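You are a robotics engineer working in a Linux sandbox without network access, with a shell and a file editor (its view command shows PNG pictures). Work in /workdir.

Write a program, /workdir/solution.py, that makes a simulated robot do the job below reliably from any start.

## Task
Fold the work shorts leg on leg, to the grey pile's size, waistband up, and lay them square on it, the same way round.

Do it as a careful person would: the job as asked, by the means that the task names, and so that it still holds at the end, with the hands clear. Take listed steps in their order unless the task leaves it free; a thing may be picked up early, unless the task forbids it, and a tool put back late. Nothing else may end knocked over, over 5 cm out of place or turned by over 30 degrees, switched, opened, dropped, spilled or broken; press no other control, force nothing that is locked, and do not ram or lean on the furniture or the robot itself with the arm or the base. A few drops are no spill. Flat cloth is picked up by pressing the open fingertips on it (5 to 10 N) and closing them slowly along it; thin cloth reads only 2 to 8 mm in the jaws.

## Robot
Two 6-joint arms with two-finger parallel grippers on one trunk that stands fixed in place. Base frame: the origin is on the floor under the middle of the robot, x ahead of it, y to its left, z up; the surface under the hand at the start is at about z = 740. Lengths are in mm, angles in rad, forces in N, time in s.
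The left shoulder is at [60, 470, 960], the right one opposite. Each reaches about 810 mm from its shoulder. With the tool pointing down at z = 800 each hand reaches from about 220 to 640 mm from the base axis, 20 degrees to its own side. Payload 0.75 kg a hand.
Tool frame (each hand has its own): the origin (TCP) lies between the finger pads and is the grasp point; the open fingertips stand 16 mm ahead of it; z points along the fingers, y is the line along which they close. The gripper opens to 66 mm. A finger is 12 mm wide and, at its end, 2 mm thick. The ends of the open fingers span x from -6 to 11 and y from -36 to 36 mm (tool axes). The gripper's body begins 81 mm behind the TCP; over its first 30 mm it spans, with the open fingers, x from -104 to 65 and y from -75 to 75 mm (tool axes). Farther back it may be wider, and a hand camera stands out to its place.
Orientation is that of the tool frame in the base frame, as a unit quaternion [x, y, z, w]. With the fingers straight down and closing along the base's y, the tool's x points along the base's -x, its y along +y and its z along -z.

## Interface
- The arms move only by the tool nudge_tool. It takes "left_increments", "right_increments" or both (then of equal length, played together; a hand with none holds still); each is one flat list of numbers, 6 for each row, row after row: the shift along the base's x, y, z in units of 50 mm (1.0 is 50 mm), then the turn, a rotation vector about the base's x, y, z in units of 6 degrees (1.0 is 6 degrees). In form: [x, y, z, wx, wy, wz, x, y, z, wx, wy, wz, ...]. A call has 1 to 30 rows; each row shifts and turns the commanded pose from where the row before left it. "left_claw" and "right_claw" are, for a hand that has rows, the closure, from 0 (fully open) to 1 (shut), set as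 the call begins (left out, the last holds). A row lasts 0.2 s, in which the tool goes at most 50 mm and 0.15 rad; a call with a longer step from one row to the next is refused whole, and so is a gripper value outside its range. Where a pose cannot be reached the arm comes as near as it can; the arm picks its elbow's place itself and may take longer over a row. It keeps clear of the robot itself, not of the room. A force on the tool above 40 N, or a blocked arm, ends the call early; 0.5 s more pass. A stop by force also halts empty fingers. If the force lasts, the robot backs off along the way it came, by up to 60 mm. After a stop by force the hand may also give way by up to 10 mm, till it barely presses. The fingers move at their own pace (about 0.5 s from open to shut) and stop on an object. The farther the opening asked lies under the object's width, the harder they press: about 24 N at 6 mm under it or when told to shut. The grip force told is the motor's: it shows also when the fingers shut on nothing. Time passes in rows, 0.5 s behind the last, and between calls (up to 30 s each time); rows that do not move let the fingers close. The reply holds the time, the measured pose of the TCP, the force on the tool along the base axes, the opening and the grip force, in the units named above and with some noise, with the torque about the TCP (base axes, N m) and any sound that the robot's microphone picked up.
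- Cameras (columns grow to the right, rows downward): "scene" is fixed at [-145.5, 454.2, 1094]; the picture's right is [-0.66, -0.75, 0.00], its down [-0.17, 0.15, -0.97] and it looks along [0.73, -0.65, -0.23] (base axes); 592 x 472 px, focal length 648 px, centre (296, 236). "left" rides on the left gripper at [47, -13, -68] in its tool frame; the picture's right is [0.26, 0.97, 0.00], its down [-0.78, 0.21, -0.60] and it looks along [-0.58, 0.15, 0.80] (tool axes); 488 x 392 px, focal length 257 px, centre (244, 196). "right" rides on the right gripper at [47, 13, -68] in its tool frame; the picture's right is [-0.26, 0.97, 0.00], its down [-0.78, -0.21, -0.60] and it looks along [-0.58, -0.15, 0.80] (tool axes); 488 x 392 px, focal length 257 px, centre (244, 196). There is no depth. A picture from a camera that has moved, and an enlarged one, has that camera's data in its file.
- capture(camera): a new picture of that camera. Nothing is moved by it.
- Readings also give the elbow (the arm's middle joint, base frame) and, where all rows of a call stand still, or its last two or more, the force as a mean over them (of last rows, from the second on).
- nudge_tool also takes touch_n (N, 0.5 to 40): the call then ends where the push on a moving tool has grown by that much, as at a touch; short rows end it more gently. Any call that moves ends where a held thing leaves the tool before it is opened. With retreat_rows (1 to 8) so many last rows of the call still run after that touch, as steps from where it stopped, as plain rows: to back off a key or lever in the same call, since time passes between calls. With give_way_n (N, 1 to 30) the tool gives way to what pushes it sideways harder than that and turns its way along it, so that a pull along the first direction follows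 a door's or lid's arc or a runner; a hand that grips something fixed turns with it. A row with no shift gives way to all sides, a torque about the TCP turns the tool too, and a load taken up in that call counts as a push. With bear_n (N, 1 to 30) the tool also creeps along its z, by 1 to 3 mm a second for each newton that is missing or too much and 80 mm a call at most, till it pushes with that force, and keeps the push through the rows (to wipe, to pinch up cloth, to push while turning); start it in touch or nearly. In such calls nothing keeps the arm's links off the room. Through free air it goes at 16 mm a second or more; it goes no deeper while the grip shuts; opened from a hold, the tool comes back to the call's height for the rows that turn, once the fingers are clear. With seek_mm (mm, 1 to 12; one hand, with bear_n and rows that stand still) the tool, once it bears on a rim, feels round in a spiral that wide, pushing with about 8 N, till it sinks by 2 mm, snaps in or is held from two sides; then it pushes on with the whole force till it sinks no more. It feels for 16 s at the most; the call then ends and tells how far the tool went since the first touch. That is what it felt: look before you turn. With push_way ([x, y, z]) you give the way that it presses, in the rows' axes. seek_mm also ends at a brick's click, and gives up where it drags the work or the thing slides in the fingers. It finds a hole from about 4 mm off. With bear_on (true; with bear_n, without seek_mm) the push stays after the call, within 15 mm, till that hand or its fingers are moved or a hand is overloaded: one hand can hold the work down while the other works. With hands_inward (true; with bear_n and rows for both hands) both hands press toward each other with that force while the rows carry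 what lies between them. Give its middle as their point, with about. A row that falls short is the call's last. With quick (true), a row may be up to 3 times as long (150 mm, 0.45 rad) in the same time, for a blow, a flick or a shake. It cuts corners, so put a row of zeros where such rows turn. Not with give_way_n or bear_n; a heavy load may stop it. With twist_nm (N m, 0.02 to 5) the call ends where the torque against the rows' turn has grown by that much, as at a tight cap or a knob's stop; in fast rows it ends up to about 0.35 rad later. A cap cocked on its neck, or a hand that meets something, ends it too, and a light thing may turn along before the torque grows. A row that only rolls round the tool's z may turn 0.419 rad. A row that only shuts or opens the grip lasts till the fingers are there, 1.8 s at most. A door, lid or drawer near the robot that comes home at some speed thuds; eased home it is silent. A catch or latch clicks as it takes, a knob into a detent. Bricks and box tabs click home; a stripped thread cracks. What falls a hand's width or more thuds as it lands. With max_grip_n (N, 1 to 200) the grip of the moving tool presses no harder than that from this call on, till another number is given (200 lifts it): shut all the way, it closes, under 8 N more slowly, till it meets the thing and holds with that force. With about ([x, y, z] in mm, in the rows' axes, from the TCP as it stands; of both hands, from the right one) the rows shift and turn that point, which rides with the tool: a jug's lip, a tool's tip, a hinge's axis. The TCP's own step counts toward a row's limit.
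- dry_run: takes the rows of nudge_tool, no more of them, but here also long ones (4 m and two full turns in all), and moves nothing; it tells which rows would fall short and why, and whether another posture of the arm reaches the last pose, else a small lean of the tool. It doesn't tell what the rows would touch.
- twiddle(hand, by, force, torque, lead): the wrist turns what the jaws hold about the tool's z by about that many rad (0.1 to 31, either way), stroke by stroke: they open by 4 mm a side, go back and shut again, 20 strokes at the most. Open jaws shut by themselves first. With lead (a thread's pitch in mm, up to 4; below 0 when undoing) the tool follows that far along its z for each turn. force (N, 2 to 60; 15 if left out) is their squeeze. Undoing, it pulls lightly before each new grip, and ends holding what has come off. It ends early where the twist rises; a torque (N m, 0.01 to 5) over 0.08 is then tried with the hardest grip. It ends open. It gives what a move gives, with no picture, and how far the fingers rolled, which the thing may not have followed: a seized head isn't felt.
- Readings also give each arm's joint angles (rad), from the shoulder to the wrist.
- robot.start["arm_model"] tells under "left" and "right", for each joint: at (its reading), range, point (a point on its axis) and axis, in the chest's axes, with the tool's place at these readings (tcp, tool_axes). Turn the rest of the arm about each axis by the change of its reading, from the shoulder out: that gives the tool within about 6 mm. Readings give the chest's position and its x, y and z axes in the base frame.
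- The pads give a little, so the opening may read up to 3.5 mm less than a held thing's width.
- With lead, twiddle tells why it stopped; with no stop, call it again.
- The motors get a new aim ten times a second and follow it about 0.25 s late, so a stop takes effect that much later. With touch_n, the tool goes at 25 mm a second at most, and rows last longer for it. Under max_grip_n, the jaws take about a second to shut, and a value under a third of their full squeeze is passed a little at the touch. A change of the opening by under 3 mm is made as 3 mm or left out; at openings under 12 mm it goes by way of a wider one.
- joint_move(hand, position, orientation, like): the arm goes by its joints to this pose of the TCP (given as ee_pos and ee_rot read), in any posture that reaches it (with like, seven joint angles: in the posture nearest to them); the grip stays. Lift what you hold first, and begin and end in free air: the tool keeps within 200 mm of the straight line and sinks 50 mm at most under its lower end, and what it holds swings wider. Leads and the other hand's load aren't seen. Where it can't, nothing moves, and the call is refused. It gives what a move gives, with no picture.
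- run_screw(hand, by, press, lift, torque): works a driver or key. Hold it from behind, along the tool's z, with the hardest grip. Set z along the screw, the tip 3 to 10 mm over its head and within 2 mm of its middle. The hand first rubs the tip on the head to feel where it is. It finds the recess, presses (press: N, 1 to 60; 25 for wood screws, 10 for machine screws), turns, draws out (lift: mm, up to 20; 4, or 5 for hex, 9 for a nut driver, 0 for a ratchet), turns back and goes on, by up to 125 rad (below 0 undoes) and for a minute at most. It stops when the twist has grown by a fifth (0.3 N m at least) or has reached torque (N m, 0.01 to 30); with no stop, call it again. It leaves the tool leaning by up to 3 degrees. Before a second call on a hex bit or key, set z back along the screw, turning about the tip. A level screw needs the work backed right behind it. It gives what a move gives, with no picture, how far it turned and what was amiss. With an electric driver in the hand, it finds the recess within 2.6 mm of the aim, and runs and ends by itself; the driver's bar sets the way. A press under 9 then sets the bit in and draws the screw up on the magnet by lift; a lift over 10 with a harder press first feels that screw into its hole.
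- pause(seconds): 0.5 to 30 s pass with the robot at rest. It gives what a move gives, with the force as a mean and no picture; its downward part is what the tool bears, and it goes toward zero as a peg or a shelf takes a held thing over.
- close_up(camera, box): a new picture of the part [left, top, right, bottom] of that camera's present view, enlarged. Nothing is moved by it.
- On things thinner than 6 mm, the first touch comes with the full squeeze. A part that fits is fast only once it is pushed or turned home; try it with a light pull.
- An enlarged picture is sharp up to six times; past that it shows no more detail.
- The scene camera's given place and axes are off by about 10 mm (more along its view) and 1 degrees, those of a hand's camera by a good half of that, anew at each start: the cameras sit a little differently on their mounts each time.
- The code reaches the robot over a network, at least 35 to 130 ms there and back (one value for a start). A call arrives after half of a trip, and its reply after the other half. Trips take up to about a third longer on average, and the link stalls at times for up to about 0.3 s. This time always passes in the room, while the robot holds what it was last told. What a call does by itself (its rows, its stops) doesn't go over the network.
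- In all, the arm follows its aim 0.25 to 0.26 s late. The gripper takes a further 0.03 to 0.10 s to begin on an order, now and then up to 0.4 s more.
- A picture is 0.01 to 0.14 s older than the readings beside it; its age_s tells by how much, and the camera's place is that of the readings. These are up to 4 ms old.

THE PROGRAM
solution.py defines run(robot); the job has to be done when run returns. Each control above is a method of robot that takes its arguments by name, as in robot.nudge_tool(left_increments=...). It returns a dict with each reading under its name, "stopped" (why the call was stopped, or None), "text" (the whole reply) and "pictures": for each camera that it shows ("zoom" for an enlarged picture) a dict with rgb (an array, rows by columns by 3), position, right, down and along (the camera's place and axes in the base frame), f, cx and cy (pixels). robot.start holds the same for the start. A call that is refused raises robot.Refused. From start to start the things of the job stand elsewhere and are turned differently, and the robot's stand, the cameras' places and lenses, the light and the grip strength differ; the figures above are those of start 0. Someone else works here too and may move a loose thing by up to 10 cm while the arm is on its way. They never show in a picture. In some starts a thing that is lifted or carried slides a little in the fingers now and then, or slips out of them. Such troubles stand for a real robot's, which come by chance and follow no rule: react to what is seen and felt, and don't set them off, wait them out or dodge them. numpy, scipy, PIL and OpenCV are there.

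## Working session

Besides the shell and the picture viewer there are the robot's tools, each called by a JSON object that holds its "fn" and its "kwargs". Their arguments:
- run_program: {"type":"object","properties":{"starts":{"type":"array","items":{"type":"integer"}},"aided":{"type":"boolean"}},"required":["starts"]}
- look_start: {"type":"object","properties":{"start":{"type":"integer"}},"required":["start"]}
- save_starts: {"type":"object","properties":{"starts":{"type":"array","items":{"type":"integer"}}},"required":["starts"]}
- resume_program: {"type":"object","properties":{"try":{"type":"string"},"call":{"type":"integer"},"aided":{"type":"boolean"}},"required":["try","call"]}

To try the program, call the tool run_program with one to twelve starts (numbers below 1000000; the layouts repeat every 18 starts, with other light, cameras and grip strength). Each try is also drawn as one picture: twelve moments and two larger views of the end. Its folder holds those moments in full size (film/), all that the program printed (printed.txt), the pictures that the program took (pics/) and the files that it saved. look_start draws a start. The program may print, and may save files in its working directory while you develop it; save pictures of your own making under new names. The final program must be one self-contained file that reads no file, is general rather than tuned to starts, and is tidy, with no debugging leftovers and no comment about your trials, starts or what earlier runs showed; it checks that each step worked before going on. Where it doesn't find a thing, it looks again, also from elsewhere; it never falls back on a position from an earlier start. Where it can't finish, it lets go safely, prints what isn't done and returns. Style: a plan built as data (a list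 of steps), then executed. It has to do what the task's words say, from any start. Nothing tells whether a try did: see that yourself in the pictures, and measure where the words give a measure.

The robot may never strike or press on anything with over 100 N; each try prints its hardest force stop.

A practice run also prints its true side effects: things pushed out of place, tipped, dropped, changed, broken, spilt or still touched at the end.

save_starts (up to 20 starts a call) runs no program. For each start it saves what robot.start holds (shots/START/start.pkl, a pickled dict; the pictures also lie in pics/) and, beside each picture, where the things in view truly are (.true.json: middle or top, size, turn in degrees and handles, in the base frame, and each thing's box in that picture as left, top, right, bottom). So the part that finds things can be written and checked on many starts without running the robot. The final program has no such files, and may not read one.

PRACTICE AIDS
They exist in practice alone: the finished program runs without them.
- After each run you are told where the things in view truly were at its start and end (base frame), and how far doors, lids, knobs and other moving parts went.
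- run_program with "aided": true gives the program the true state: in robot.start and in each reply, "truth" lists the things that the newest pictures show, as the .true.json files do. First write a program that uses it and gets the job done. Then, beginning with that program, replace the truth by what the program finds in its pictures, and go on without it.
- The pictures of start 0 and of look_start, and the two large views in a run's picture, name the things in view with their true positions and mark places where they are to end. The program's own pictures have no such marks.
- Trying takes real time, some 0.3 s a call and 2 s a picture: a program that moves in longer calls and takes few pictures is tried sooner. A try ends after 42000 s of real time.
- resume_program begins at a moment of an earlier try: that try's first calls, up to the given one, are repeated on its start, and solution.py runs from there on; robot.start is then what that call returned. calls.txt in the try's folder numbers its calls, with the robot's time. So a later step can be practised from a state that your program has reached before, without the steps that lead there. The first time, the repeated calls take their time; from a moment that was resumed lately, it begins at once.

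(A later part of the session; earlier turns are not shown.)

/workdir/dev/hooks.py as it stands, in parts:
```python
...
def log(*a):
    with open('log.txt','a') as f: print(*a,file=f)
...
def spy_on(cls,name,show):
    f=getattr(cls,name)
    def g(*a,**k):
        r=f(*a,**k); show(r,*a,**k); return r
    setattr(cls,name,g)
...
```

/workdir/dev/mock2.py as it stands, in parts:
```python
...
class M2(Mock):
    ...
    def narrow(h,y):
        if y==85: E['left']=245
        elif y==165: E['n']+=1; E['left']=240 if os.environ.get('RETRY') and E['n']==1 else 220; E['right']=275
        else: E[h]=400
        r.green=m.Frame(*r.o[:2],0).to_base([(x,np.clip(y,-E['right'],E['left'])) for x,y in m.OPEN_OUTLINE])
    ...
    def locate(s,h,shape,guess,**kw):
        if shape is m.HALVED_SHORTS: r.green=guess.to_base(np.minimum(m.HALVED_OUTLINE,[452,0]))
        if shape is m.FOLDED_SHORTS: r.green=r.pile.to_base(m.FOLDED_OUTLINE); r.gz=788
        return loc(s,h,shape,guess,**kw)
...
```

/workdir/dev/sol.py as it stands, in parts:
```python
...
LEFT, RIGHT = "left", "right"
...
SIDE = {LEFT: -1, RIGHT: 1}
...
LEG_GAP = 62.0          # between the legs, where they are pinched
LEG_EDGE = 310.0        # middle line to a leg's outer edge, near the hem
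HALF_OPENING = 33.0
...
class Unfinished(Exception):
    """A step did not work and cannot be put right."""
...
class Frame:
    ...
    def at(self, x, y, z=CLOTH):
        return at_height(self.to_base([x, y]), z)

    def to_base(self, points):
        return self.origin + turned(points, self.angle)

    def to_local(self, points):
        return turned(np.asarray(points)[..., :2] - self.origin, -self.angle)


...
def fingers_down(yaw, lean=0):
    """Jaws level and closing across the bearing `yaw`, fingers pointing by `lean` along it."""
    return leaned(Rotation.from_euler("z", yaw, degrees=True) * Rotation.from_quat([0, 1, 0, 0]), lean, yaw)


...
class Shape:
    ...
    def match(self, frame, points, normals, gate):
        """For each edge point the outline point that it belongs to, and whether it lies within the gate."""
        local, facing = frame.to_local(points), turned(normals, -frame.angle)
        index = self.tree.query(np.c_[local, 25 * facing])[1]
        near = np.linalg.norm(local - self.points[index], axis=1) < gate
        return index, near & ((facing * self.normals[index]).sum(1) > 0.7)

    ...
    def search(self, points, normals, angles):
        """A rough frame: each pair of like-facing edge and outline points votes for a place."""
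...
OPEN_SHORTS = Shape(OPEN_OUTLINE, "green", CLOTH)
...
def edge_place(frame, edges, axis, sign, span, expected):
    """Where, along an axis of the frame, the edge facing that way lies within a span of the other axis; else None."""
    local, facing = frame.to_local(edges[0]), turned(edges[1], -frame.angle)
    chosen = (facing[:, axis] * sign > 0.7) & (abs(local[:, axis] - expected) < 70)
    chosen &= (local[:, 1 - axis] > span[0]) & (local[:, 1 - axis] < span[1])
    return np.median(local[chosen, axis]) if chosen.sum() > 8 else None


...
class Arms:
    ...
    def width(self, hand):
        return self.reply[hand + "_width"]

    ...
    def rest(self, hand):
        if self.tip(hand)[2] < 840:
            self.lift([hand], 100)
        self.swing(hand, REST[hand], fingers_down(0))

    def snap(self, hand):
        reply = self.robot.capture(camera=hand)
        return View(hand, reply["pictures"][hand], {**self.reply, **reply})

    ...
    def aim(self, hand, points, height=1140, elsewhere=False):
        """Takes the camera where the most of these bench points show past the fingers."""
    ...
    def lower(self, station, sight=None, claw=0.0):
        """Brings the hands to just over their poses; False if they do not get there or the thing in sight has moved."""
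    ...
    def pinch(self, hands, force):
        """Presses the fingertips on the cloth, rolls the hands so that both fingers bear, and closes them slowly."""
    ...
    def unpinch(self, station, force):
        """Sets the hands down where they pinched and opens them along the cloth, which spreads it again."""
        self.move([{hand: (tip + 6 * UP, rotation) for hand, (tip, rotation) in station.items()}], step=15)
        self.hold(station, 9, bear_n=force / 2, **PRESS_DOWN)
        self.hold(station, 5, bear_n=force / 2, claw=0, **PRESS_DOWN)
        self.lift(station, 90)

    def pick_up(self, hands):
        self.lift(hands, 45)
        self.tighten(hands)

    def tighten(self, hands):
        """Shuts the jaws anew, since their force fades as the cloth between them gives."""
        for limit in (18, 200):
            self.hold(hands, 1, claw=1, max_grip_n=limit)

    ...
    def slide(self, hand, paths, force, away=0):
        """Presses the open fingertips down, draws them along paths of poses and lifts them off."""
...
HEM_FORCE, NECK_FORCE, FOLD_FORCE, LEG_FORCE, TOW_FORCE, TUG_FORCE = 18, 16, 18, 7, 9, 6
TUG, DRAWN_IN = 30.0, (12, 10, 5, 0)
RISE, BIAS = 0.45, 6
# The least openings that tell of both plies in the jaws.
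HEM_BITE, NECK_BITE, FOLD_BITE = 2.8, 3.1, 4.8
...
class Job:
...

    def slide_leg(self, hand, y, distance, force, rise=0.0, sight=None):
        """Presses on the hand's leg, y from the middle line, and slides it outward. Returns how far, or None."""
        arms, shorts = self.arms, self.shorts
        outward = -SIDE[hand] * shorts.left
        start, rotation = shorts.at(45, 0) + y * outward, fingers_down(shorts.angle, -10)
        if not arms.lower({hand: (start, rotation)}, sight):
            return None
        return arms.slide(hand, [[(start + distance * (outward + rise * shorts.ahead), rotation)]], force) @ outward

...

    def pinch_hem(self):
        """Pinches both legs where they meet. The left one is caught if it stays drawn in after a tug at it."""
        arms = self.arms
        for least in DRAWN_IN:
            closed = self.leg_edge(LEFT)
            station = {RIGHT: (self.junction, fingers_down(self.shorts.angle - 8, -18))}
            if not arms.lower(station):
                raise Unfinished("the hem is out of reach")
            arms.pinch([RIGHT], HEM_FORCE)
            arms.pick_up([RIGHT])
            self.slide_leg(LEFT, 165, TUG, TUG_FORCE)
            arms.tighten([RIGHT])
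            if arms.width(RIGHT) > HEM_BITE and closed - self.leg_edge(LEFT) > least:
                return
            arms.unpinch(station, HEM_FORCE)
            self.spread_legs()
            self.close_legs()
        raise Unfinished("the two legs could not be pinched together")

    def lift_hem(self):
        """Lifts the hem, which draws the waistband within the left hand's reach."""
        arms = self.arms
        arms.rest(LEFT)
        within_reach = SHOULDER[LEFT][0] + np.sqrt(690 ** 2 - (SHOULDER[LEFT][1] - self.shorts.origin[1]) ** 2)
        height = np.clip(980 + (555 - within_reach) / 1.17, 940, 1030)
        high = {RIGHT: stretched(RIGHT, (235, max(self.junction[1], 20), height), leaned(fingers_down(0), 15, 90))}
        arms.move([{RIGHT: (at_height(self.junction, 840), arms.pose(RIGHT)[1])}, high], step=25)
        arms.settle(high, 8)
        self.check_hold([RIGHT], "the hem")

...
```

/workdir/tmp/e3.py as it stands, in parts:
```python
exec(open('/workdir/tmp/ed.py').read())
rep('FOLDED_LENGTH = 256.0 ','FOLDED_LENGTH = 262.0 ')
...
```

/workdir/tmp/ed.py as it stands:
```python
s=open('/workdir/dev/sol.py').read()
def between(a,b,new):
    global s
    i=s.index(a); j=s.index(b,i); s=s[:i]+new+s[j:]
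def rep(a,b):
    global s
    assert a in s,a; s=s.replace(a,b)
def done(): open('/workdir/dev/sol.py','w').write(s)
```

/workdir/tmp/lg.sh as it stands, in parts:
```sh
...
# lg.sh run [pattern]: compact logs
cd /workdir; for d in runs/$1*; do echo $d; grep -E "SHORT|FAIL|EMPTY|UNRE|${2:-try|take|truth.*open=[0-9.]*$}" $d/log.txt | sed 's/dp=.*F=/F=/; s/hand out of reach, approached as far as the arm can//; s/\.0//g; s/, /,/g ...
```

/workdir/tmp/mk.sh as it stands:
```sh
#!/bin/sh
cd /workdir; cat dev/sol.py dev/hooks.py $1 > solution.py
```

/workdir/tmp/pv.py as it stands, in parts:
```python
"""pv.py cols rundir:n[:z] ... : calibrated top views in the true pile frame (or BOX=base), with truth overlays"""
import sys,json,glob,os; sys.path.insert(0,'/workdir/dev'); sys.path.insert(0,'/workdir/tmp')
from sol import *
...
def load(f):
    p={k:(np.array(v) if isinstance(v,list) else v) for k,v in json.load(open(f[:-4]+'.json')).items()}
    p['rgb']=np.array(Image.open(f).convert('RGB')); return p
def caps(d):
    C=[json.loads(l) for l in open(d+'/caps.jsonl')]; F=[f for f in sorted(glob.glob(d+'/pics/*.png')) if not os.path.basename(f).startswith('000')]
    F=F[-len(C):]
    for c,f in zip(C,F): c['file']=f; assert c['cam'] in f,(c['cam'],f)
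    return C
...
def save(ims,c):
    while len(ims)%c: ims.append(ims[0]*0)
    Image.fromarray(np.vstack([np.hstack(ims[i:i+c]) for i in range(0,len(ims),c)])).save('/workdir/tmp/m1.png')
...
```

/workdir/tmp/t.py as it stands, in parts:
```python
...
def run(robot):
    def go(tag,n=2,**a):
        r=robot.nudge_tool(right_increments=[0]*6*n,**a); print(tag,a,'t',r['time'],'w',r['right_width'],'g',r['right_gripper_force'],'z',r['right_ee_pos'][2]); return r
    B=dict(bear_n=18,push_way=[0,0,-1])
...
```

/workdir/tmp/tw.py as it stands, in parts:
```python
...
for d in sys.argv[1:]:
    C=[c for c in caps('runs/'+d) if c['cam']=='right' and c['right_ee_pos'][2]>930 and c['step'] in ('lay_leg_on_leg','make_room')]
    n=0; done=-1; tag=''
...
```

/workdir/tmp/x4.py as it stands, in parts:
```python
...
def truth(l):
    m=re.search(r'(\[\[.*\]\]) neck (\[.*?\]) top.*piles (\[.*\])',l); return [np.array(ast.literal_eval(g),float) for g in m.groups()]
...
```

{"fn": "run_program", "kwargs": {"starts": [171,172,174,176,178,179,187,189,192,194,196,197], "aided": true}}

```text
start 171: the program ran to its end; ended at 449 s after 290 calls; force stops 0; side effects: none; picture: runs/054_start171/film.png
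truly, at the start (base frame, mm): work shorts middle [473.0, -50.0, 743.0], its own corners (two of the hem, then the upper outer ends) [[235.0, -367.0, 746.0], [235.0, 267.0, 746.0], [715.0, 148.0, 747.0], [714.0, -245.0, 750.0]], the middle of its top edge [715.0, -50.0, 743.0], 100% lying open; scrap tray middle [330.0, -470.0, 756.0], turned -90.0 degrees; worn gear middle [355.0, -610.0, 782.0], turned -90.0 degrees; folded shorts middle [382.0, 453.0, 764.0], turned -88.0 degrees; ratchet cover middle [355.0, -623.0, 780.0], turned -90.0 degrees; new gear middle [550.0, -580.0, 765.0], turned -70.0 degrees
truly, at the end (base frame, mm): work shorts middle [460.0, -65.0, 743.0], its own corners (two of the hem, then the upper outer ends) [[242.0, -370.0, 755.0], [194.0, 173.0, 742.0], [678.0, 158.0, 746.0], [710.0, -235.0, 749.0]], the middle of its top edge [700.0, -40.0, 742.0], 96% lying open; folded shorts middle [382.0, 453.0, 764.0], turned -88.0 degrees; folded shorts middle [375.0, 458.0, 748.0], turned -91.0 degrees; scrap tray middle [330.0, -470.0, 756.0], turned -90.0 degrees; worn gear middle [355.0, -610.0, 782.0], turned -90.0 degrees; ratchet cover middle [355.0, -623.0, 780.0], turned -90.0 degrees; worn pawl middle [355.0, -642.0, 778.0], turned -90.0 degrees; new gear middle [550.0, -580.0, 765.0], turned -70.0 degrees; new pawl middle [519.0, -669.0, 761.0], turned -55.0 degrees
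FAIL take the hem the two legs could not be pinched together

start 172: the program ran to its end; ended at 355 s after 229 calls; force stops 0; side effects: none; picture: runs/054_start172/film.png
truly, at the start (base frame, mm): work shorts middle [423.0, 0.0, 743.0], its own corners (two of the hem, then the upper outer ends) [[185.0, -317.0, 746.0], [185.0, 317.0, 746.0], [665.0, 198.0, 747.0], [664.0, -195.0, 750.0]], the middle of its top edge [665.0, 0.0, 743.0], 100% lying open; folded shorts middle [370.0, 494.0, 764.0], turned -94.0 degrees; scrap tray middle [280.0, -420.0, 756.0], turned -90.0 degrees; folded shorts middle [364.0, 500.0, 748.0], turned -97.0 degrees
truly, at the end (base frame, mm): work shorts middle [452.0, 51.0, 746.0], its own corners (two of the hem, then the upper outer ends) [[400.0, -231.0, 772.0], [407.0, -230.0, 742.0], [656.0, 183.0, 744.0], [655.0, 187.0, 762.0]], the middle of its top edge [523.0, 317.0, 755.0], 49% lying open; folded shorts middle [370.0, 494.0, 764.0], turned -94.0 degrees; folded shorts middle [364.0, 500.0, 748.0], turned -97.0 degrees

start 174: the program ran to its end; ended at 343 s after 214 calls; force stops 0; side effects: none; picture: runs/054_start174/film.png
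truly, at the start (base frame, mm): work shorts middle [423.0, -50.0, 743.0], its own corners (two of the hem, then the upper outer ends) [[185.0, -367.0, 746.0], [185.0, 267.0, 746.0], [665.0, 148.0, 747.0], [664.0, -245.0, 750.0]], the middle of its top edge [665.0, -50.0, 743.0], 100% lying open; scrap tray middle [280.0, -470.0, 756.0], turned -90.0 degrees; new gear middle [500.0, -580.0, 765.0], turned -70.0 degrees; worn gear middle [305.0, -610.0, 782.0], turned -90.0 degrees; ratchet cover middle [305.0, -623.0, 780.0], turned -90.0 degrees
truly, at the end (base frame, mm): work shorts middle [453.0, 56.0, 746.0], its own corners (two of the hem, then the upper outer ends) [[428.0, -232.0, 743.0], [400.0, -224.0, 742.0], [654.0, 181.0, 743.0], [652.0, 201.0, 755.0]], the middle of its top edge [520.0, 322.0, 749.0], 50% lying open; folded shorts middle [374.0, 437.0, 764.0], turned -93.0 degrees; folded shorts middle [368.0, 443.0, 748.0], turned -96.0 degrees

start 176: the program ran to its end; ended at 248 s after 171 calls; force stops 0; side effects: none; picture: runs/054_start176/film.png
truly, at the start (base frame, mm): work shorts middle [473.0, -50.0, 743.0], its own corners (two of the hem, then the upper outer ends) [[235.0, -367.0, 746.0], [235.0, 267.0, 746.0], [715.0, 148.0, 747.0], [714.0, -245.0, 750.0]], the middle of its top edge [715.0, -50.0, 743.0], 100% lying open; scrap tray middle [330.0, -470.0, 756.0], turned -90.0 degrees
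truly, at the end (base frame, mm): work shorts middle [485.0, 55.0, 749.0], its own corners (two of the hem, then the upper outer ends) [[509.0, -77.0, 747.0], [417.0, -238.0, 746.0], [640.0, 181.0, 741.0], [668.0, 213.0, 749.0]], the middle of its top edge [505.0, 316.0, 748.0], 53% lying open; folded shorts middle [398.0, 431.0, 764.0], turned -86.0 degrees; folded shorts middle [392.0, 436.0, 748.0], turned -88.0 degrees

start 178: the program ran to its end; ended at 348 s after 224 calls; force stops 0; side effects: none; picture: runs/054_start178/film.png
truly, at the start (base frame, mm): work shorts middle [473.0, -50.0, 743.0], its own corners (two of the hem, then the upper outer ends) [[235.0, -367.0, 746.0], [235.0, 267.0, 746.0], [715.0, 148.0, 747.0], [714.0, -245.0, 750.0]], the middle of its top edge [715.0, -50.0, 743.0], 100% lying open; scrap tray middle [330.0, -470.0, 756.0], turned -90.0 degrees; folded shorts middle [422.0, 450.0, 764.0], turned -87.0 degrees; folded shorts middle [416.0, 455.0, 748.0], turned -90.0 degrees
truly, at the end (base frame, mm): work shorts middle [461.0, 54.0, 746.0], its own corners (two of the hem, then the upper outer ends) [[420.0, -234.0, 753.0], [409.0, -225.0, 742.0], [666.0, 178.0, 743.0], [666.0, 184.0, 761.0]], the middle of its top edge [534.0, 321.0, 752.0], 49% lying open; folded shorts middle [422.0, 450.0, 764.0], turned -87.0 degrees; folded shorts middle [416.0, 455.0, 748.0], turned -90.0 degrees; scrap tray middle [330.0, -470.0, 756.0], turned -90.0 degrees

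start 179: the program ran to its end; ended at 438 s after 277 calls; force stops 0; side effects: none; picture: runs/054_start179/film.png
truly, at the start (base frame, mm): work shorts middle [473.0, 50.0, 743.0], its own corners (two of the hem, then the upper outer ends) [[235.0, -267.0, 746.0], [235.0, 367.0, 746.0], [715.0, 248.0, 747.0], [714.0, -145.0, 750.0]], the middle of its top edge [715.0, 50.0, 743.0], 100% lying open; scrap tray middle [330.0, -370.0, 756.0], turned -90.0 degrees; folded shorts middle [422.0, 536.0, 764.0], turned -89.0 degrees
truly, at the end (base frame, mm): work shorts middle [447.0, 42.0, 743.0], its own corners (two of the hem, then the upper outer ends) [[231.0, -269.0, 755.0], [181.0, 281.0, 753.0], [668.0, 263.0, 746.0], [695.0, -130.0, 750.0]], the middle of its top edge [685.0, 64.0, 742.0], 96% lying open; worn gear middle [355.0, -510.0, 782.0], turned -90.0 degrees; ratchet cover middle [355.0, -523.0, 780.0], turned -90.0 degrees; scrap tray middle [330.0, -370.0, 756.0], turned -90.0 degrees; folded shorts middle [422.0, 536.0, 764.0], turned -89.0 degrees; worn pawl middle [355.0, -542.0, 778.0], turned -90.0 degrees; folded shorts middle [415.0, 541.0, 748.0], turned -91.0 degrees; new gear middle [550.0, -480.0, 765.0], turned -70.0 degrees; new pawl middle [519.0, -569.0, 761.0], turned -55.0 degrees
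FAIL take the hem the two legs could not be pinched together

start 187: the program ran to its end; ended at 354 s after 229 calls; force stops 0; side effects: none; picture: runs/054_start187/film.png
truly, at the start (base frame, mm): work shorts middle [473.0, -50.0, 743.0], its own corners (two of the hem, then the upper outer ends) [[235.0, -367.0, 746.0], [235.0, 267.0, 746.0], [715.0, 148.0, 747.0], [714.0, -245.0, 750.0]], the middle of its top edge [715.0, -50.0, 743.0], 100% lying open; scrap tray middle [330.0, -470.0, 756.0], turned -90.0 degrees; folded shorts middle [415.0, 436.0, 764.0], turned -84.0 degrees; folded shorts middle [408.0, 441.0, 748.0], turned -86.0 degrees
truly, at the end (base frame, mm): work shorts middle [486.0, 45.0, 748.0], its own corners (two of the hem, then the upper outer ends) [[571.0, -164.0, 743.0], [392.0, -235.0, 744.0], [645.0, 169.0, 741.0], [690.0, 198.0, 749.0]], the middle of its top edge [527.0, 301.0, 752.0], 56% lying open; folded shorts middle [415.0, 436.0, 764.0], turned -84.0 degrees; folded shorts middle [408.0, 441.0, 748.0], turned -86.0 degrees

start 189: the program ran to its end; ended at 338 s after 222 calls; force stops 0; side effects: none; picture: runs/054_start189/film.png
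truly, at the start (base frame, mm): work shorts middle [473.0, -50.0, 743.0], its own corners (two of the hem, then the upper outer ends) [[235.0, -367.0, 746.0], [235.0, 267.0, 746.0], [715.0, 148.0, 747.0], [714.0, -245.0, 750.0]], the middle of its top edge [715.0, -50.0, 743.0], 100% lying open; scrap tray middle [330.0, -470.0, 756.0], turned -90.0 degrees
truly, at the end (base frame, mm): work shorts middle [449.0, 36.0, 746.0], its own corners (two of the hem, then the upper outer ends) [[394.0, -250.0, 763.0], [406.0, -242.0, 742.0], [656.0, 176.0, 743.0], [651.0, 164.0, 757.0]], the middle of its top edge [515.0, 299.0, 764.0], 49% lying open; folded shorts middle [382.0, 453.0, 764.0], turned -88.0 degrees; folded shorts middle [375.0, 458.0, 748.0], turned -91.0 degrees

start 192: the program ran to its end; ended at 239 s after 155 calls; force stops 0; side effects: none; picture: runs/054_start192/film.png
truly, at the start (base frame, mm): work shorts middle [423.0, -50.0, 743.0], its own corners (two of the hem, then the upper outer ends) [[185.0, -367.0, 746.0], [185.0, 267.0, 746.0], [665.0, 148.0, 747.0], [664.0, -245.0, 750.0]], the middle of its top edge [665.0, -50.0, 743.0], 100% lying open; scrap tray middle [280.0, -470.0, 756.0], turned -90.0 degrees; folded shorts middle [374.0, 437.0, 764.0], turned -93.0 degrees; folded shorts middle [368.0, 443.0, 748.0], turned -96.0 degrees
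truly, at the end (base frame, mm): work shorts middle [457.0, 48.0, 746.0], its own corners (two of the hem, then the upper outer ends) [[433.0, -238.0, 752.0], [401.0, -231.0, 741.0], [657.0, 178.0, 742.0], [651.0, 199.0, 761.0]], the middle of its top edge [519.0, 314.0, 749.0], 50% lying open; folded shorts middle [374.0, 437.0, 764.0], turned -93.0 degrees; folded shorts middle [368.0, 443.0, 748.0], turned -96.0 degrees

start 194: the program ran to its end; ended at 357 s after 227 calls; force stops 0; side effects: none; picture: runs/054_start194/film.png
truly, at the start (base frame, mm): work shorts middle [473.0, -50.0, 743.0], its own corners (two of the hem, then the upper outer ends) [[235.0, -367.0, 746.0], [235.0, 267.0, 746.0], [715.0, 148.0, 747.0], [714.0, -245.0, 750.0]], the middle of its top edge [715.0, -50.0, 743.0], 100% lying open; scrap tray middle [330.0, -470.0, 756.0], turned -90.0 degrees; new gear middle [550.0, -580.0, 765.0], turned -70.0 degrees; folded shorts middle [398.0, 431.0, 764.0], turned -86.0 degrees; worn gear middle [355.0, -610.0, 782.0], turned -90.0 degrees; folded shorts middle [392.0, 436.0, 748.0], turned -88.0 degrees; ratchet cover middle [355.0, -623.0, 780.0], turned -90.0 degrees
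truly, at the end (base frame, mm): work shorts middle [448.0, 41.0, 747.0], its own corners (two of the hem, then the upper outer ends) [[417.0, -242.0, 755.0], [396.0, -233.0, 742.0], [639.0, 161.0, 741.0], [647.0, 177.0, 774.0]], the middle of its top edge [517.0, 310.0, 760.0], 50% lying open; folded shorts middle [398.0, 431.0, 764.0], turned -86.0 degrees; folded shorts middle [392.0, 436.0, 748.0], turned -88.0 degrees

start 196: the program ran to its end; ended at 254 s after 169 calls; force stops 0; side effects: none; picture: runs/054_start196/film.png
truly, at the start (base frame, mm): work shorts middle [473.0, -50.0, 743.0], its own corners (two of the hem, then the upper outer ends) [[235.0, -367.0, 746.0], [235.0, 267.0, 746.0], [715.0, 148.0, 747.0], [714.0, -245.0, 750.0]], the middle of its top edge [715.0, -50.0, 743.0], 100% lying open; folded shorts middle [422.0, 450.0, 764.0], turned -87.0 degrees; folded shorts middle [416.0, 455.0, 748.0], turned -90.0 degrees; scrap tray middle [330.0, -470.0, 756.0], turned -90.0 degrees
truly, at the end (base frame, mm): work shorts middle [451.0, 51.0, 746.0], its own corners (two of the hem, then the upper outer ends) [[411.0, -238.0, 746.0], [381.0, -203.0, 741.0], [647.0, 182.0, 741.0], [657.0, 186.0, 761.0]], the middle of its top edge [518.0, 316.0, 756.0], 50% lying open; folded shorts middle [422.0, 450.0, 764.0], turned -87.0 degrees; folded shorts middle [416.0, 455.0, 748.0], turned -90.0 degrees

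start 197: the program ran to its end; ended at 346 s after 219 calls; force stops 0; side effects: none; picture: runs/054_start197/film.png
truly, at the start (base frame, mm): work shorts middle [473.0, 50.0, 743.0], its own corners (two of the hem, then the upper outer ends) [[235.0, -267.0, 746.0], [235.0, 367.0, 746.0], [715.0, 248.0, 747.0], [714.0, -145.0, 750.0]], the middle of its top edge [715.0, 50.0, 743.0], 100% lying open; folded shorts middle [422.0, 536.0, 764.0], turned -89.0 degrees; folded shorts middle [416.0, 541.0, 748.0], turned -91.0 degrees; scrap tray middle [330.0, -370.0, 756.0], turned -90.0 degrees
truly, at the end (base frame, mm): work shorts middle [449.0, 69.0, 745.0], its own corners (two of the hem, then the upper outer ends) [[428.0, -219.0, 742.0], [407.0, -191.0, 741.0], [643.0, 215.0, 743.0], [645.0, 218.0, 757.0]], the middle of its top edge [496.0, 338.0, 757.0], 51% lying open; folded shorts middle [422.0, 536.0, 764.0], turned -89.0 degrees; folded shorts middle [416.0, 541.0, 748.0], turned -91.0 degrees; scrap tray middle [330.0, -370.0, 756.0], turned -90.0 degrees
```

```bash
cd /workdir && cat > tmp/cy.py <<'EOF'
import re,sys
for d in sys.argv[1:]:
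    t=open(d+'/log.txt').read(); out=[]; L=[l.strip() for l in t.split('\n')]
    prev=None; closed=None
    for l in L:
        if l.startswith('STEP 4'): break
        m=re.match(r'CYC (left|right) edge ([\d.]+) w ([\d.]+) (.*)',l)
        if l.startswith('CYC slid left 85'): prev='close'; sl=l.split()[-1]
        elif l.startswith('CYC slid left 165 30'): prev='tug'
        elif l.startswith('PICKED'): out[-1]+=' w%s'%l[8:-1]
        elif m and prev=='close': closed=float(m[2]); out.append('  %s %s e%.0f'%(m[4].replace(' ',''),sl,closed)); prev=None
        elif m and prev=='tug':
            out[-1]+=(' -> %+.0f %s'%(float(m[2])-closed,m[4].replace(' ','')) if m[1]=='left' else ' -> thin '+m[4].replace(' ','')); prev=None
    print(d[5:],re.search(r'START (\d+)',t)[1],re.findall(r"'BIAS': (\S+)}",t)); print('\n'.join(out))
    for l in L:
        if l.startswith(('PROBE','HALVED','FAIL')): print('    ',re.sub(r'waist.*hem','hem',l)[:130])
EOF
python3 tmp/cy.py runs/054_*
```

```text
054_start171 7 ['12']
  [[-1,-317],[-42,233]] -70 e242 w3.6 -> -19 [[-11,-291],[-62,195]]
  [[6,-326],[-37,243]] -65 e256 w2.2 -> thin [[-14,-294],[-54,183]]
  [[-2,-318],[-36,242]] -67 e252 w2.4 -> thin [[-18,-286],[-51,210]]
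  [[-3,-315],[-36,236]] -65 e255 w2.4 -> thin [[-20,-270],[-53,206]]
     FAIL the two legs could not be pinched together
054_start172 0 ['6']
  [[2,-317],[-34,241]] -66 e247 w3.5 -> -19 [[-23,-266],[-52,206]]
  [[5,-319],[-34,243]] -65 e255 w2.5 -> thin [[-16,-283],[-51,221]]
  [[-1,-312],[-43,240]] -64 e254 w3.2 -> -12 [[-29,-258],[-57,219]]
     PROBE hang     hem [-60, -59, -244] [-76, -18, -261] span 398 w 5.0 3.2
     HALVED (187,-19,45.0) [[1, -301], [7, -305], [475, -189], [477, -185]] neck [475.  -0.] top 772.0
054_start174 1 ['12']
  [[2,-318],[-36,237]] -67 e244 w3.0 -> -25 [[-11,-288],[-59,194]]
  [[5,-318],[-31,247]] -66 e258 w2.7 -> thin [[-15,-282],[-41,229]]
  [[3,-314],[-36,235]] -65 e252 w3.4 -> -18 [[-23,-270],[-53,209]]
     PROBE hang     hem [-55, -2, -264] [-40, 35, -251] span 401 w 4.6 3.0
     HALVED (192,-18,45.6) [[13, -318], [-1, -293], [466, -191], [479, -176]] neck [473.   3.] top 766.0
054_start176 2 ['6']
  [[-3,-315],[-40,240]] -65 e244 w3.8 -> -14 [[-27,-262],[-58,206]]
  [[0,-319],[-43,238]] -70 e247 w2.9 -> -21 [[-25,-277],[-72,198]]
     PROBE hang     hem [101, 64, -288] [-38, -44, -251] span 402 w 4.4 2.3
     HALVED (203,-39,46.5) [[183, -248], [3, -293], [460, -166], [503, -164]] neck [465.  25.] top 804.0
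054_start178 7 ['12']
  [[6,-316],[-38,238]] -66 e243 w2.2 -> thin [[-9,-283],[-56,199]]
  [[13,-319],[-34,242]] -66 e253 w2.0 -> thin [[-7,-292],[-46,230]]
  [[5,-316],[-37,240]] -67 e252 w3.0 -> -18 [[-25,-258],[-58,211]]
     PROBE hang     hem [-61, -43, -244] [-73, -10, -243] span 400 w 4.8 2.8
     HALVED (195,-17,44.3) [[9, -312], [7, -298], [472, -190], [477, -185]] neck [478.   5.] top 764.0
054_start179 0 ['6']
  [[3,-318],[-41,240]] -65 e248 w3.1 -> -16 [[-29,-258],[-50,209]]
  [[6,-324],[-39,240]] -65 e256 w0.0 -> thin [[-10,-296],[-44,262]]
  [[6,-323],[-50,239]] -64 e253 w2.5 -> thin [[-28,-264],[-69,211]]
  [[5,-321],[-55,232]] -64 e256 w2.5 -> thin [[-28,-270],[-69,204]]
     FAIL the two legs could not be pinched together
054_start187 7 ['12']
  [[-4,-317],[-44,241]] -64 e248 w3.1 -> -22 [[-18,-284],[-66,200]]
  [[2,-324],[-42,243]] -68 e251 w2.0 -> thin [[-15,-296],[-55,226]]
  [[-1,-318],[-47,239]] -67 e254 w4.8 -> -18 [[-19,-288],[-67,212]]
     PROBE hang     hem [80, -33, -304] [-46, 17, -252] span 402 w 4.8 4.4
     HALVED (210,-5,37.7) [[189, -346], [4, -293], [451, -128], [504, -133]] neck [438.  49.] top 790.0
054_start189 2 ['6']
  [[-2,-317],[-38,237]] -68 e244 w7.8 -> -16 [[-27,-265],[-55,207]]
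  [[2,-319],[-34,241]] -65 e254 w2.3 -> thin [[-14,-296],[-50,207]]
  [[-5,-317],[-36,237]] -68 e254 w3.2 -> -14 [[-32,-257],[-53,213]]
     PROBE hang     hem [-33, -62, -245] [-60, -25, -257] span 395 w 4.9 3.1
     HALVED (186,-33,44.3) [[-2, -300], [12, -303], [482, -178], [471, -183]] neck [467.   9.] top 773.0
054_start192 9 ['12']
  [[4,-318],[-37,237]] -66 e244 w3.5 -> -20 [[-12,-282],[-54,196]]
  [[6,-318],[-34,242]] -66 e254 w2.9 -> -16 [[-19,-271],[-43,214]]
     PROBE hang     hem [-72, -28, -261] [-86, 0, -237] span 405 w 5.2 2.6
     HALVED (193,-31,46.7) [[14, -317], [-3, -288], [470, -194], [481, -176]] neck [475.  -1.] top 769.0
054_start194 7 ['12']
  [[-1,-316],[-40,238]] -67 e244 w2.3 -> thin [[-16,-281],[-53,204]]
  [[6,-322],[-33,240]] -69 e252 w2.3 -> thin [[-12,-293],[-39,229]]
  [[-1,-313],[-39,238]] -68 e252 w2.9 -> -20 [[-31,-256],[-60,204]]
     PROBE hang     hem [-88, -39, -235] [-56, 62, -239] span 403 w 6.5 2.9
     HALVED (189,-31,45.7) [[8, -310], [0, -289], [451, -188], [468, -182]] neck [473.   4.] top 777.0
054_start196 0 ['6']
  [[6,-315],[-40,234]] -69 e240 w6.5 -> -24 [[-23,-262],[-63,191]]
  [[8,-319],[-41,237]] -70 e247 w6.8 -> -20 [[-19,-282],[-60,205]]
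     PROBE hang     hem [-73, -14, -255] [-24, 60, -252] span 399 w 5.1 6.5
     HALVED (188,-19,43.8) [[9, -312], [12, -266], [470, -173], [480, -177]] neck [470.  13.] top 768.0
054_start197 6 ['6']
  [[2,-316],[-42,243]] -64 e249 w3.6 -> -19 [[-31,-255],[-62,209]]
  [[5,-325],[-44,242]] -65 e256 w2.4 -> thin [[-25,-281],[-63,222]]
  [[0,-323],[-49,242]] -65 e257 w3.2 -> -16 [[-31,-278],[-68,220]]
     PROBE hang     hem [-64, 21, -267] [-42, 41, -268] span 399 w 5.0 3.2
     HALVED (192,-18,48.7) [[5, -310], [12, -275], [473, -185], [476, -184]] neck [468.   7.] top 764.0
```

```bash
cd /workdir && for s in 171 172 179 189 196; do echo $s; grep CYC runs/054_start$s/log.txt | sed 's/ w [0-9.]*//; s/ *CYC //' | sed -n '4,14p' | tr '\n' ';' | tr -s ' '; echo; done; cat > tmp/hz.py <<'EOF'
"""right-camera pictures at the hem pinch"""
import sys,re; sys.path.insert(0,'/workdir/tmp')
from pv import *
ims=[]
for d in sys.argv[1:]:
    C=[c for c in caps('runs/'+d) if c['cam']=='right' and c['step']=='pinch_hem' and c['right_ee_pos'][2]<830][:4]
    for c in C:
        im=load(c['file'])['rgb'][20:300,90:400].astype(float); im=np.clip(im*(150/np.percentile(im,80)),0,255).astype('u1').copy()
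        cv2.putText(im,d[4:]+' %d w%.1f'%(c['n'],c['right_width']),(5,12),0,.4,(255,255,255)); ims.append(im)
save(ims,4)
EOF
python3 tmp/hz.py 054_start172 054_start176 054_start179 054_start196
```

```text
171
left edge 223.2 [[-11, -291], [-62, 195]];right edge 294.0 [[-9, -297], [-61, 195]];slid right 204 22 25;right edge 321.4 [[4, -327], [-61, 195]];left edge 221.4 [[4, -327], [-61, 195]];slid left 131 95 95;left edge 306.0 [[6, -326], [-9, 308]];slid left 85 -70 -65;left edge 256.1 [[6, -326], [-37, 243]];slid left 165 30 27;right edge 291.9 [[-14, -294], [-54, 183]];
172
left edge 227.5 [[-23, -266], [-52, 206]];right edge 270.1 [[-22, -267], [-52, 206]];slid right 180 46 45;right edge 314.1 [[5, -319], [-52, 206]];left edge 227.7 [[5, -319], [-52, 206]];slid left 138 88 88;left edge 304.7 [[5, -319], [-4, 306]];slid left 85 -70 -65;left edge 254.6 [[5, -319], [-34, 243]];slid left 165 30 29;right edge 284.5 [[-16, -283], [-51, 221]];
179
left edge 231.6 [[-29, -258], [-50, 209]];right edge 264.8 [[-26, -261], [-50, 214]];slid right 175 51 52;right edge 317.3 [[5, -324], [-50, 214]];left edge 235.8 [[5, -324], [-50, 214]];slid left 146 80 81;left edge 309.6 [[6, -324], [-5, 310]];slid left 85 -70 -65;left edge 256.5 [[6, -324], [-39, 240]];slid left 165 30 31;right edge 292.8 [[-10, -296], [-44, 262]];
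189
left edge 228.4 [[-27, -265], [-55, 207]];right edge 270.5 [[-27, -265], [-55, 207]];slid right 181 45 45;right edge 316.3 [[2, -319], [-55, 207]];left edge 228.6 [[2, -319], [-55, 207]];slid left 139 87 87;left edge 306.1 [[2, -319], [-5, 309]];slid left 85 -70 -65;left edge 253.5 [[2, -319], [-34, 241]];slid left 165 30 27;right edge 294.9 [[-14, -296], [-50, 207]];
196
left edge 215.7 [[-23, -262], [-63, 191]];right edge 267.9 [[-23, -262], [-61, 190]];slid right 178 48 49;right edge 316.5 [[7, -318], [-61, 190]];left edge 216.0 [[7, -318], [-61, 190]];slid left 126 100 99;left edge 303.2 [[8, -319], [-10, 306]];slid left 213 13 8;slid left 85 -70 -70;left edge 247.2 [[8, -319], [-41, 237]];slid left 165 30 26;
```

View /workdir/tmp/m1.png

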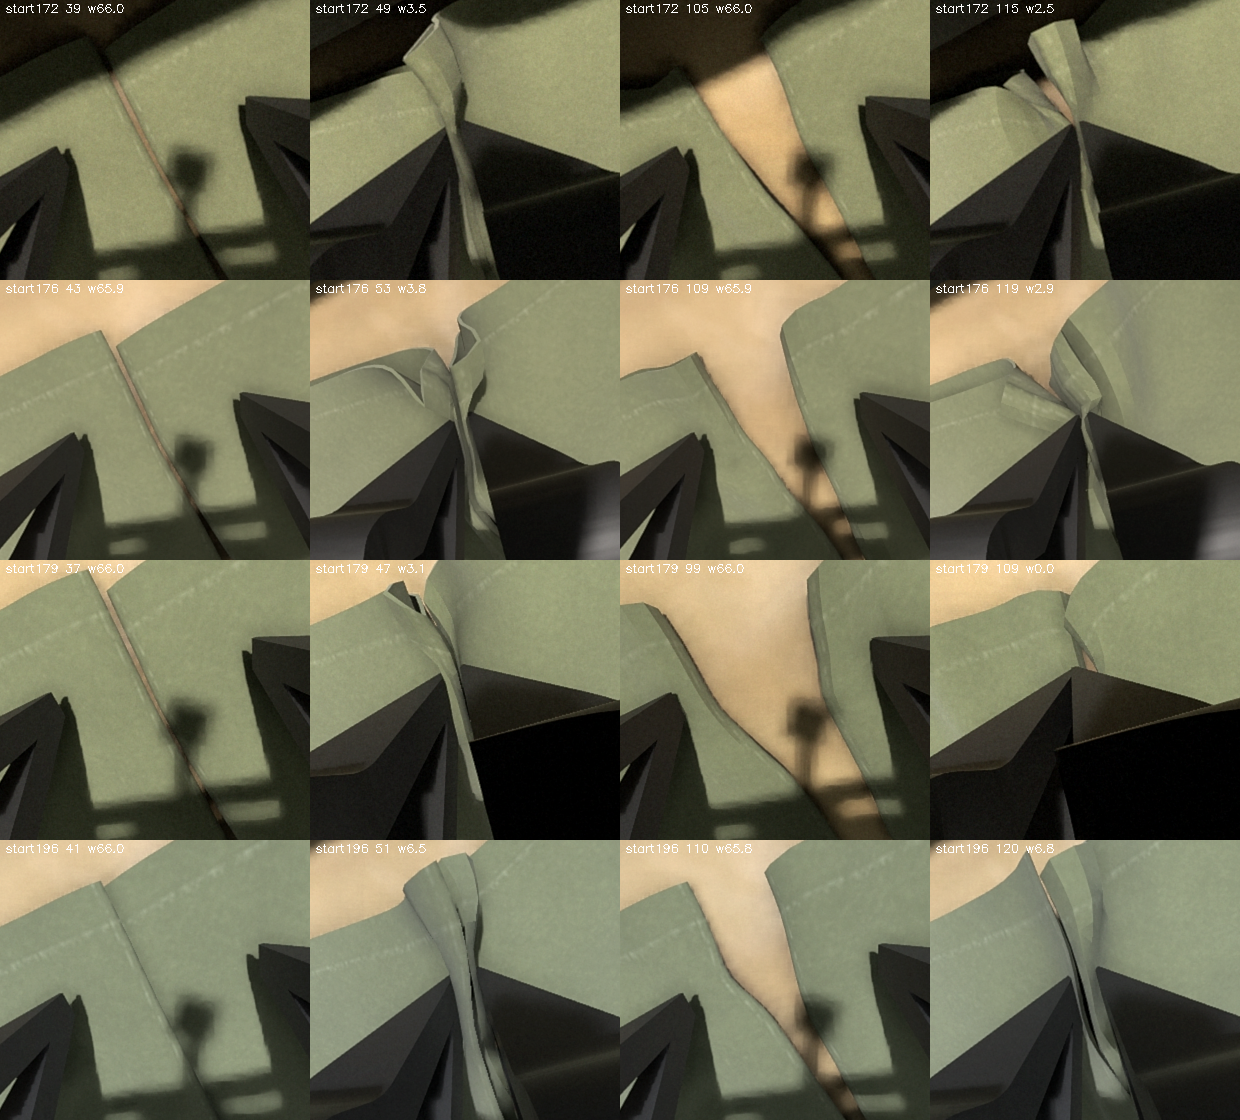

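```bash
cd /workdir && cat > tmp/p1.py <<'EOF'
exec(open('/workdir/tmp/ed.py').read())
between('    def slide_leg(','    def lift_hem(','''    def slide_leg(self, hand, y, way, force, sight=None):
        """Presses on a leg near the hem, at y, and slides it along a way. Returns how far to the left, or None."""
        arms, shorts = self.arms, self.shorts
        rotation = fingers_down(shorts.angle, -10)
        if not arms.lower({hand: (shorts.at(45, y), rotation)}, sight):
            return None
        return arms.slide(hand, [[(shorts.at(45 + way[0], y + way[1]), rotation)]], force) @ shorts.left

    def leg_edges(self, hand, span, *wanted):
        """Where lengthwise edges of the legs lie in a span from the hem. Each is asked for by its facing and rough y."""
        arms, shorts = self.arms, self.shorts
        spots = shorts.to_base([(x, y + sign * dy) for sign, y in wanted for x in (20, 120, 260) for dy in (-70, -20, 30, 120)])
        for height in (1080, 1130, 1050):
            arms.aim(hand, spots, height, elsewhere=True)
            edges = arms.edges(hand, OPEN_SHORTS)
            places = [edge_place(shorts, edges, 1, sign, span, y) for sign, y in wanted]
            if None not in places:
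                return places
        raise Unfinished("the legs cannot be made out")

    def outer_edge(self, hand):
        """How far from the middle line the outer edge of the leg on the hand's side lies."""
        return abs(self.leg_edges(hand, (15, 115), (-SIDE[hand], -SIDE[hand] * 260))[0])

    def close_legs(self, right=-LEG_GAP / 2, left=LEG_GAP / 2):
        """Slides the left leg over until its inner edge meets the right leg's."""
        for _ in range(3):
            slid = self.slide_leg(LEFT, left + 54, (0, right - left - 9), LEG_FORCE, (OPEN_SHORTS, self.shorts))
            if slid is not None:
                break
            self.shorts = self.arms.locate(LEFT, OPEN_SHORTS, self.shorts)[0]
        if slid is None or left + slid > right + 8:
            raise Unfinished("the legs could not be brought together")
        self.junction = self.shorts.at(43, (right + left + slid) / 2 + BIAS)

    def spread_legs(self):
        """Swings both legs out flat again after a pinch has rucked them up. Returns their inner edges."""
        for hand in (RIGHT, LEFT):
            edge, out = self.outer_edge(hand), -SIDE[hand]
            if edge < LEG_EDGE - 6:
                self.slide_leg(hand, out * (edge - 90), (LEG_EDGE - edge) * np.array([0.4, out]), LEG_FORCE)
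            self.arms.rest(hand)
        return self.leg_edges(LEFT, (25, 65), (1, -35), (-1, 35))

    def pinch_hem(self):
        """Pinches both legs where they meet. The left one is caught if it stays drawn in after a tug at it."""
        arms = self.arms
        for attempt, least in enumerate(DRAWN_IN):
            if attempt:
                self.close_legs(*self.spread_legs())
            closed = self.outer_edge(LEFT)
            station = {RIGHT: (self.junction, fingers_down(self.shorts.angle - 8, -18))}
            if not arms.lower(station):
                raise Unfinished("the hem is out of reach")
            arms.pinch([RIGHT], HEM_FORCE)
            arms.pick_up([RIGHT])
            self.slide_leg(LEFT, 165, (0, TUG), TUG_FORCE)
            arms.tighten([RIGHT])
            if arms.width(RIGHT) > HEM_BITE and closed - self.outer_edge(LEFT) > least:
                return
            arms.unpinch(station, HEM_FORCE)
        raise Unfinished("the two legs could not be pinched together")

''')
rep('''RISE, BIAS = 0.45, 6
''','''BIAS = 5
''')
rep('''LEG_EDGE = 310.0 ''','''LEG_EDGE = 306.0 ''')
done()
s=open('/workdir/dev/mock2.py').read()
s=s.replace("if y==85: E","if 70<y<110 and h=='left': E")
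open('/workdir/dev/mock2.py','w').write(s)
EOF
python3 tmp/p1.py
cat > tmp/e_retry.py <<'EOF'
def corners(self):
    t=CUR['spy'].truth['work shorts']; return np.rint(self.shorts.to_local(np.array(t['own_corners'][:2]))).astype(int).tolist()
spy_on(Job,'outer_edge',lambda r,s,h:log('   CYC',h,'edge %.1f'%r,'w',s.arms.width(RIGHT),corners(s)))
spy_on(Job,'spread_legs',lambda r,s:log('   CYC gap',np.round(r),corners(s)))
spy_on(Job,'slide_leg',lambda r,s,h,y,d,*a,**k:log('   CYC slid',h,85 if d[1]<0 and h==LEFT else round(y),round(d[1]),r and round(r)))
spy_on(Arms,'pick_up',lambda r,s,h:CUR['step']=='pinch_hem' and s.snap(RIGHT))
spy_on(Arms,'lower',lambda r,s,st,*a,**k:CUR['step']=='pinch_hem' and RIGHT in st and abs(CUR['job'].shorts.to_local(st[RIGHT][0])[1])<60 and s.snap(RIGHT))
STOP='lay_leg_on_leg'
VARIANTS={k:dict(DRAWN_IN=(99,10,5,0),BIAS=5) for k in range(18)}
EOF
tmp/mk.sh tmp/e_retry.py; RETRY=1 python3 dev/mock2.py 1 4 6 7 12 2>&1 | tail -40; grep CYC tmp/log.txt | head -30
```

```text
start 1
  call 119: hands near 15 [529.5   6.9 864.8] [260.2  15.7 961.8]
  call 120: hands near 20 [529.7   6.7 834.9] [260.2  15.7 961.8]
  time 231 calls 147
   BERTH (393,475,3.1) (399,147,2.0)
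start 4
  time 231 calls 147
   BERTH (501,531,0.0) (424,202,-18.0)
start 6
  time 231 calls 147
   BERTH (335,609,2.1) (389,134,8.0)
start 7
  time 229 calls 145
   BERTH (415,435,6.0) (411,167,-6.0)
start 12
  call 117: hands near 27 [476.5 -19.6 865.6] [ 260.1   15.8 1005.7]
  time 229 calls 145
   BERTH (374,436,-3.0) (389,134,8.0)
   CYC slid left 85 -71 -71
   CYC left edge 245.2 w 66 [[0, -317], [1, 317]]
   CYC slid left 165 30 30
   CYC left edge 240.2 w 5 [[0, -317], [1, 317]]
   CYC right edge 275.2 w 66 [[0, -317], [1, 317]]
   CYC slid right -185 -31 -31
   CYC left edge 240.0 w 66.0 [[0, -317], [1, 317]]
   CYC slid left 150 66 66
   CYC gap [-30.  30.] [[0, -317], [1, 317]]
   CYC slid left 85 -69 -69
   CYC left edge 245.2 w 66.0 [[0, -317], [1, 317]]
   CYC slid left 165 30 30
   CYC left edge 220.3 w 5 [[0, -317], [1, 317]]
```

```bash
cd /workdir && tmp/mk.sh tmp/e_retry.py && tail -3 solution.py && grep -n "def leg_edges\|def outer_edge\|^BIAS" dev/sol.py
```

```text
spy_on(Arms,'lower',lambda r,s,st,*a,**k:CUR['step']=='pinch_hem' and RIGHT in st and abs(CUR['job'].shorts.to_local(st[RIGHT][0])[1])<60 and s.snap(RIGHT))
STOP='lay_leg_on_leg'
VARIANTS={k:dict(DRAWN_IN=(99,10,5,0),BIAS=5) for k in range(18)}
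764:BIAS = 5
821:    def leg_edges(self, hand, span, *wanted):
833:    def outer_edge(self, hand):
```

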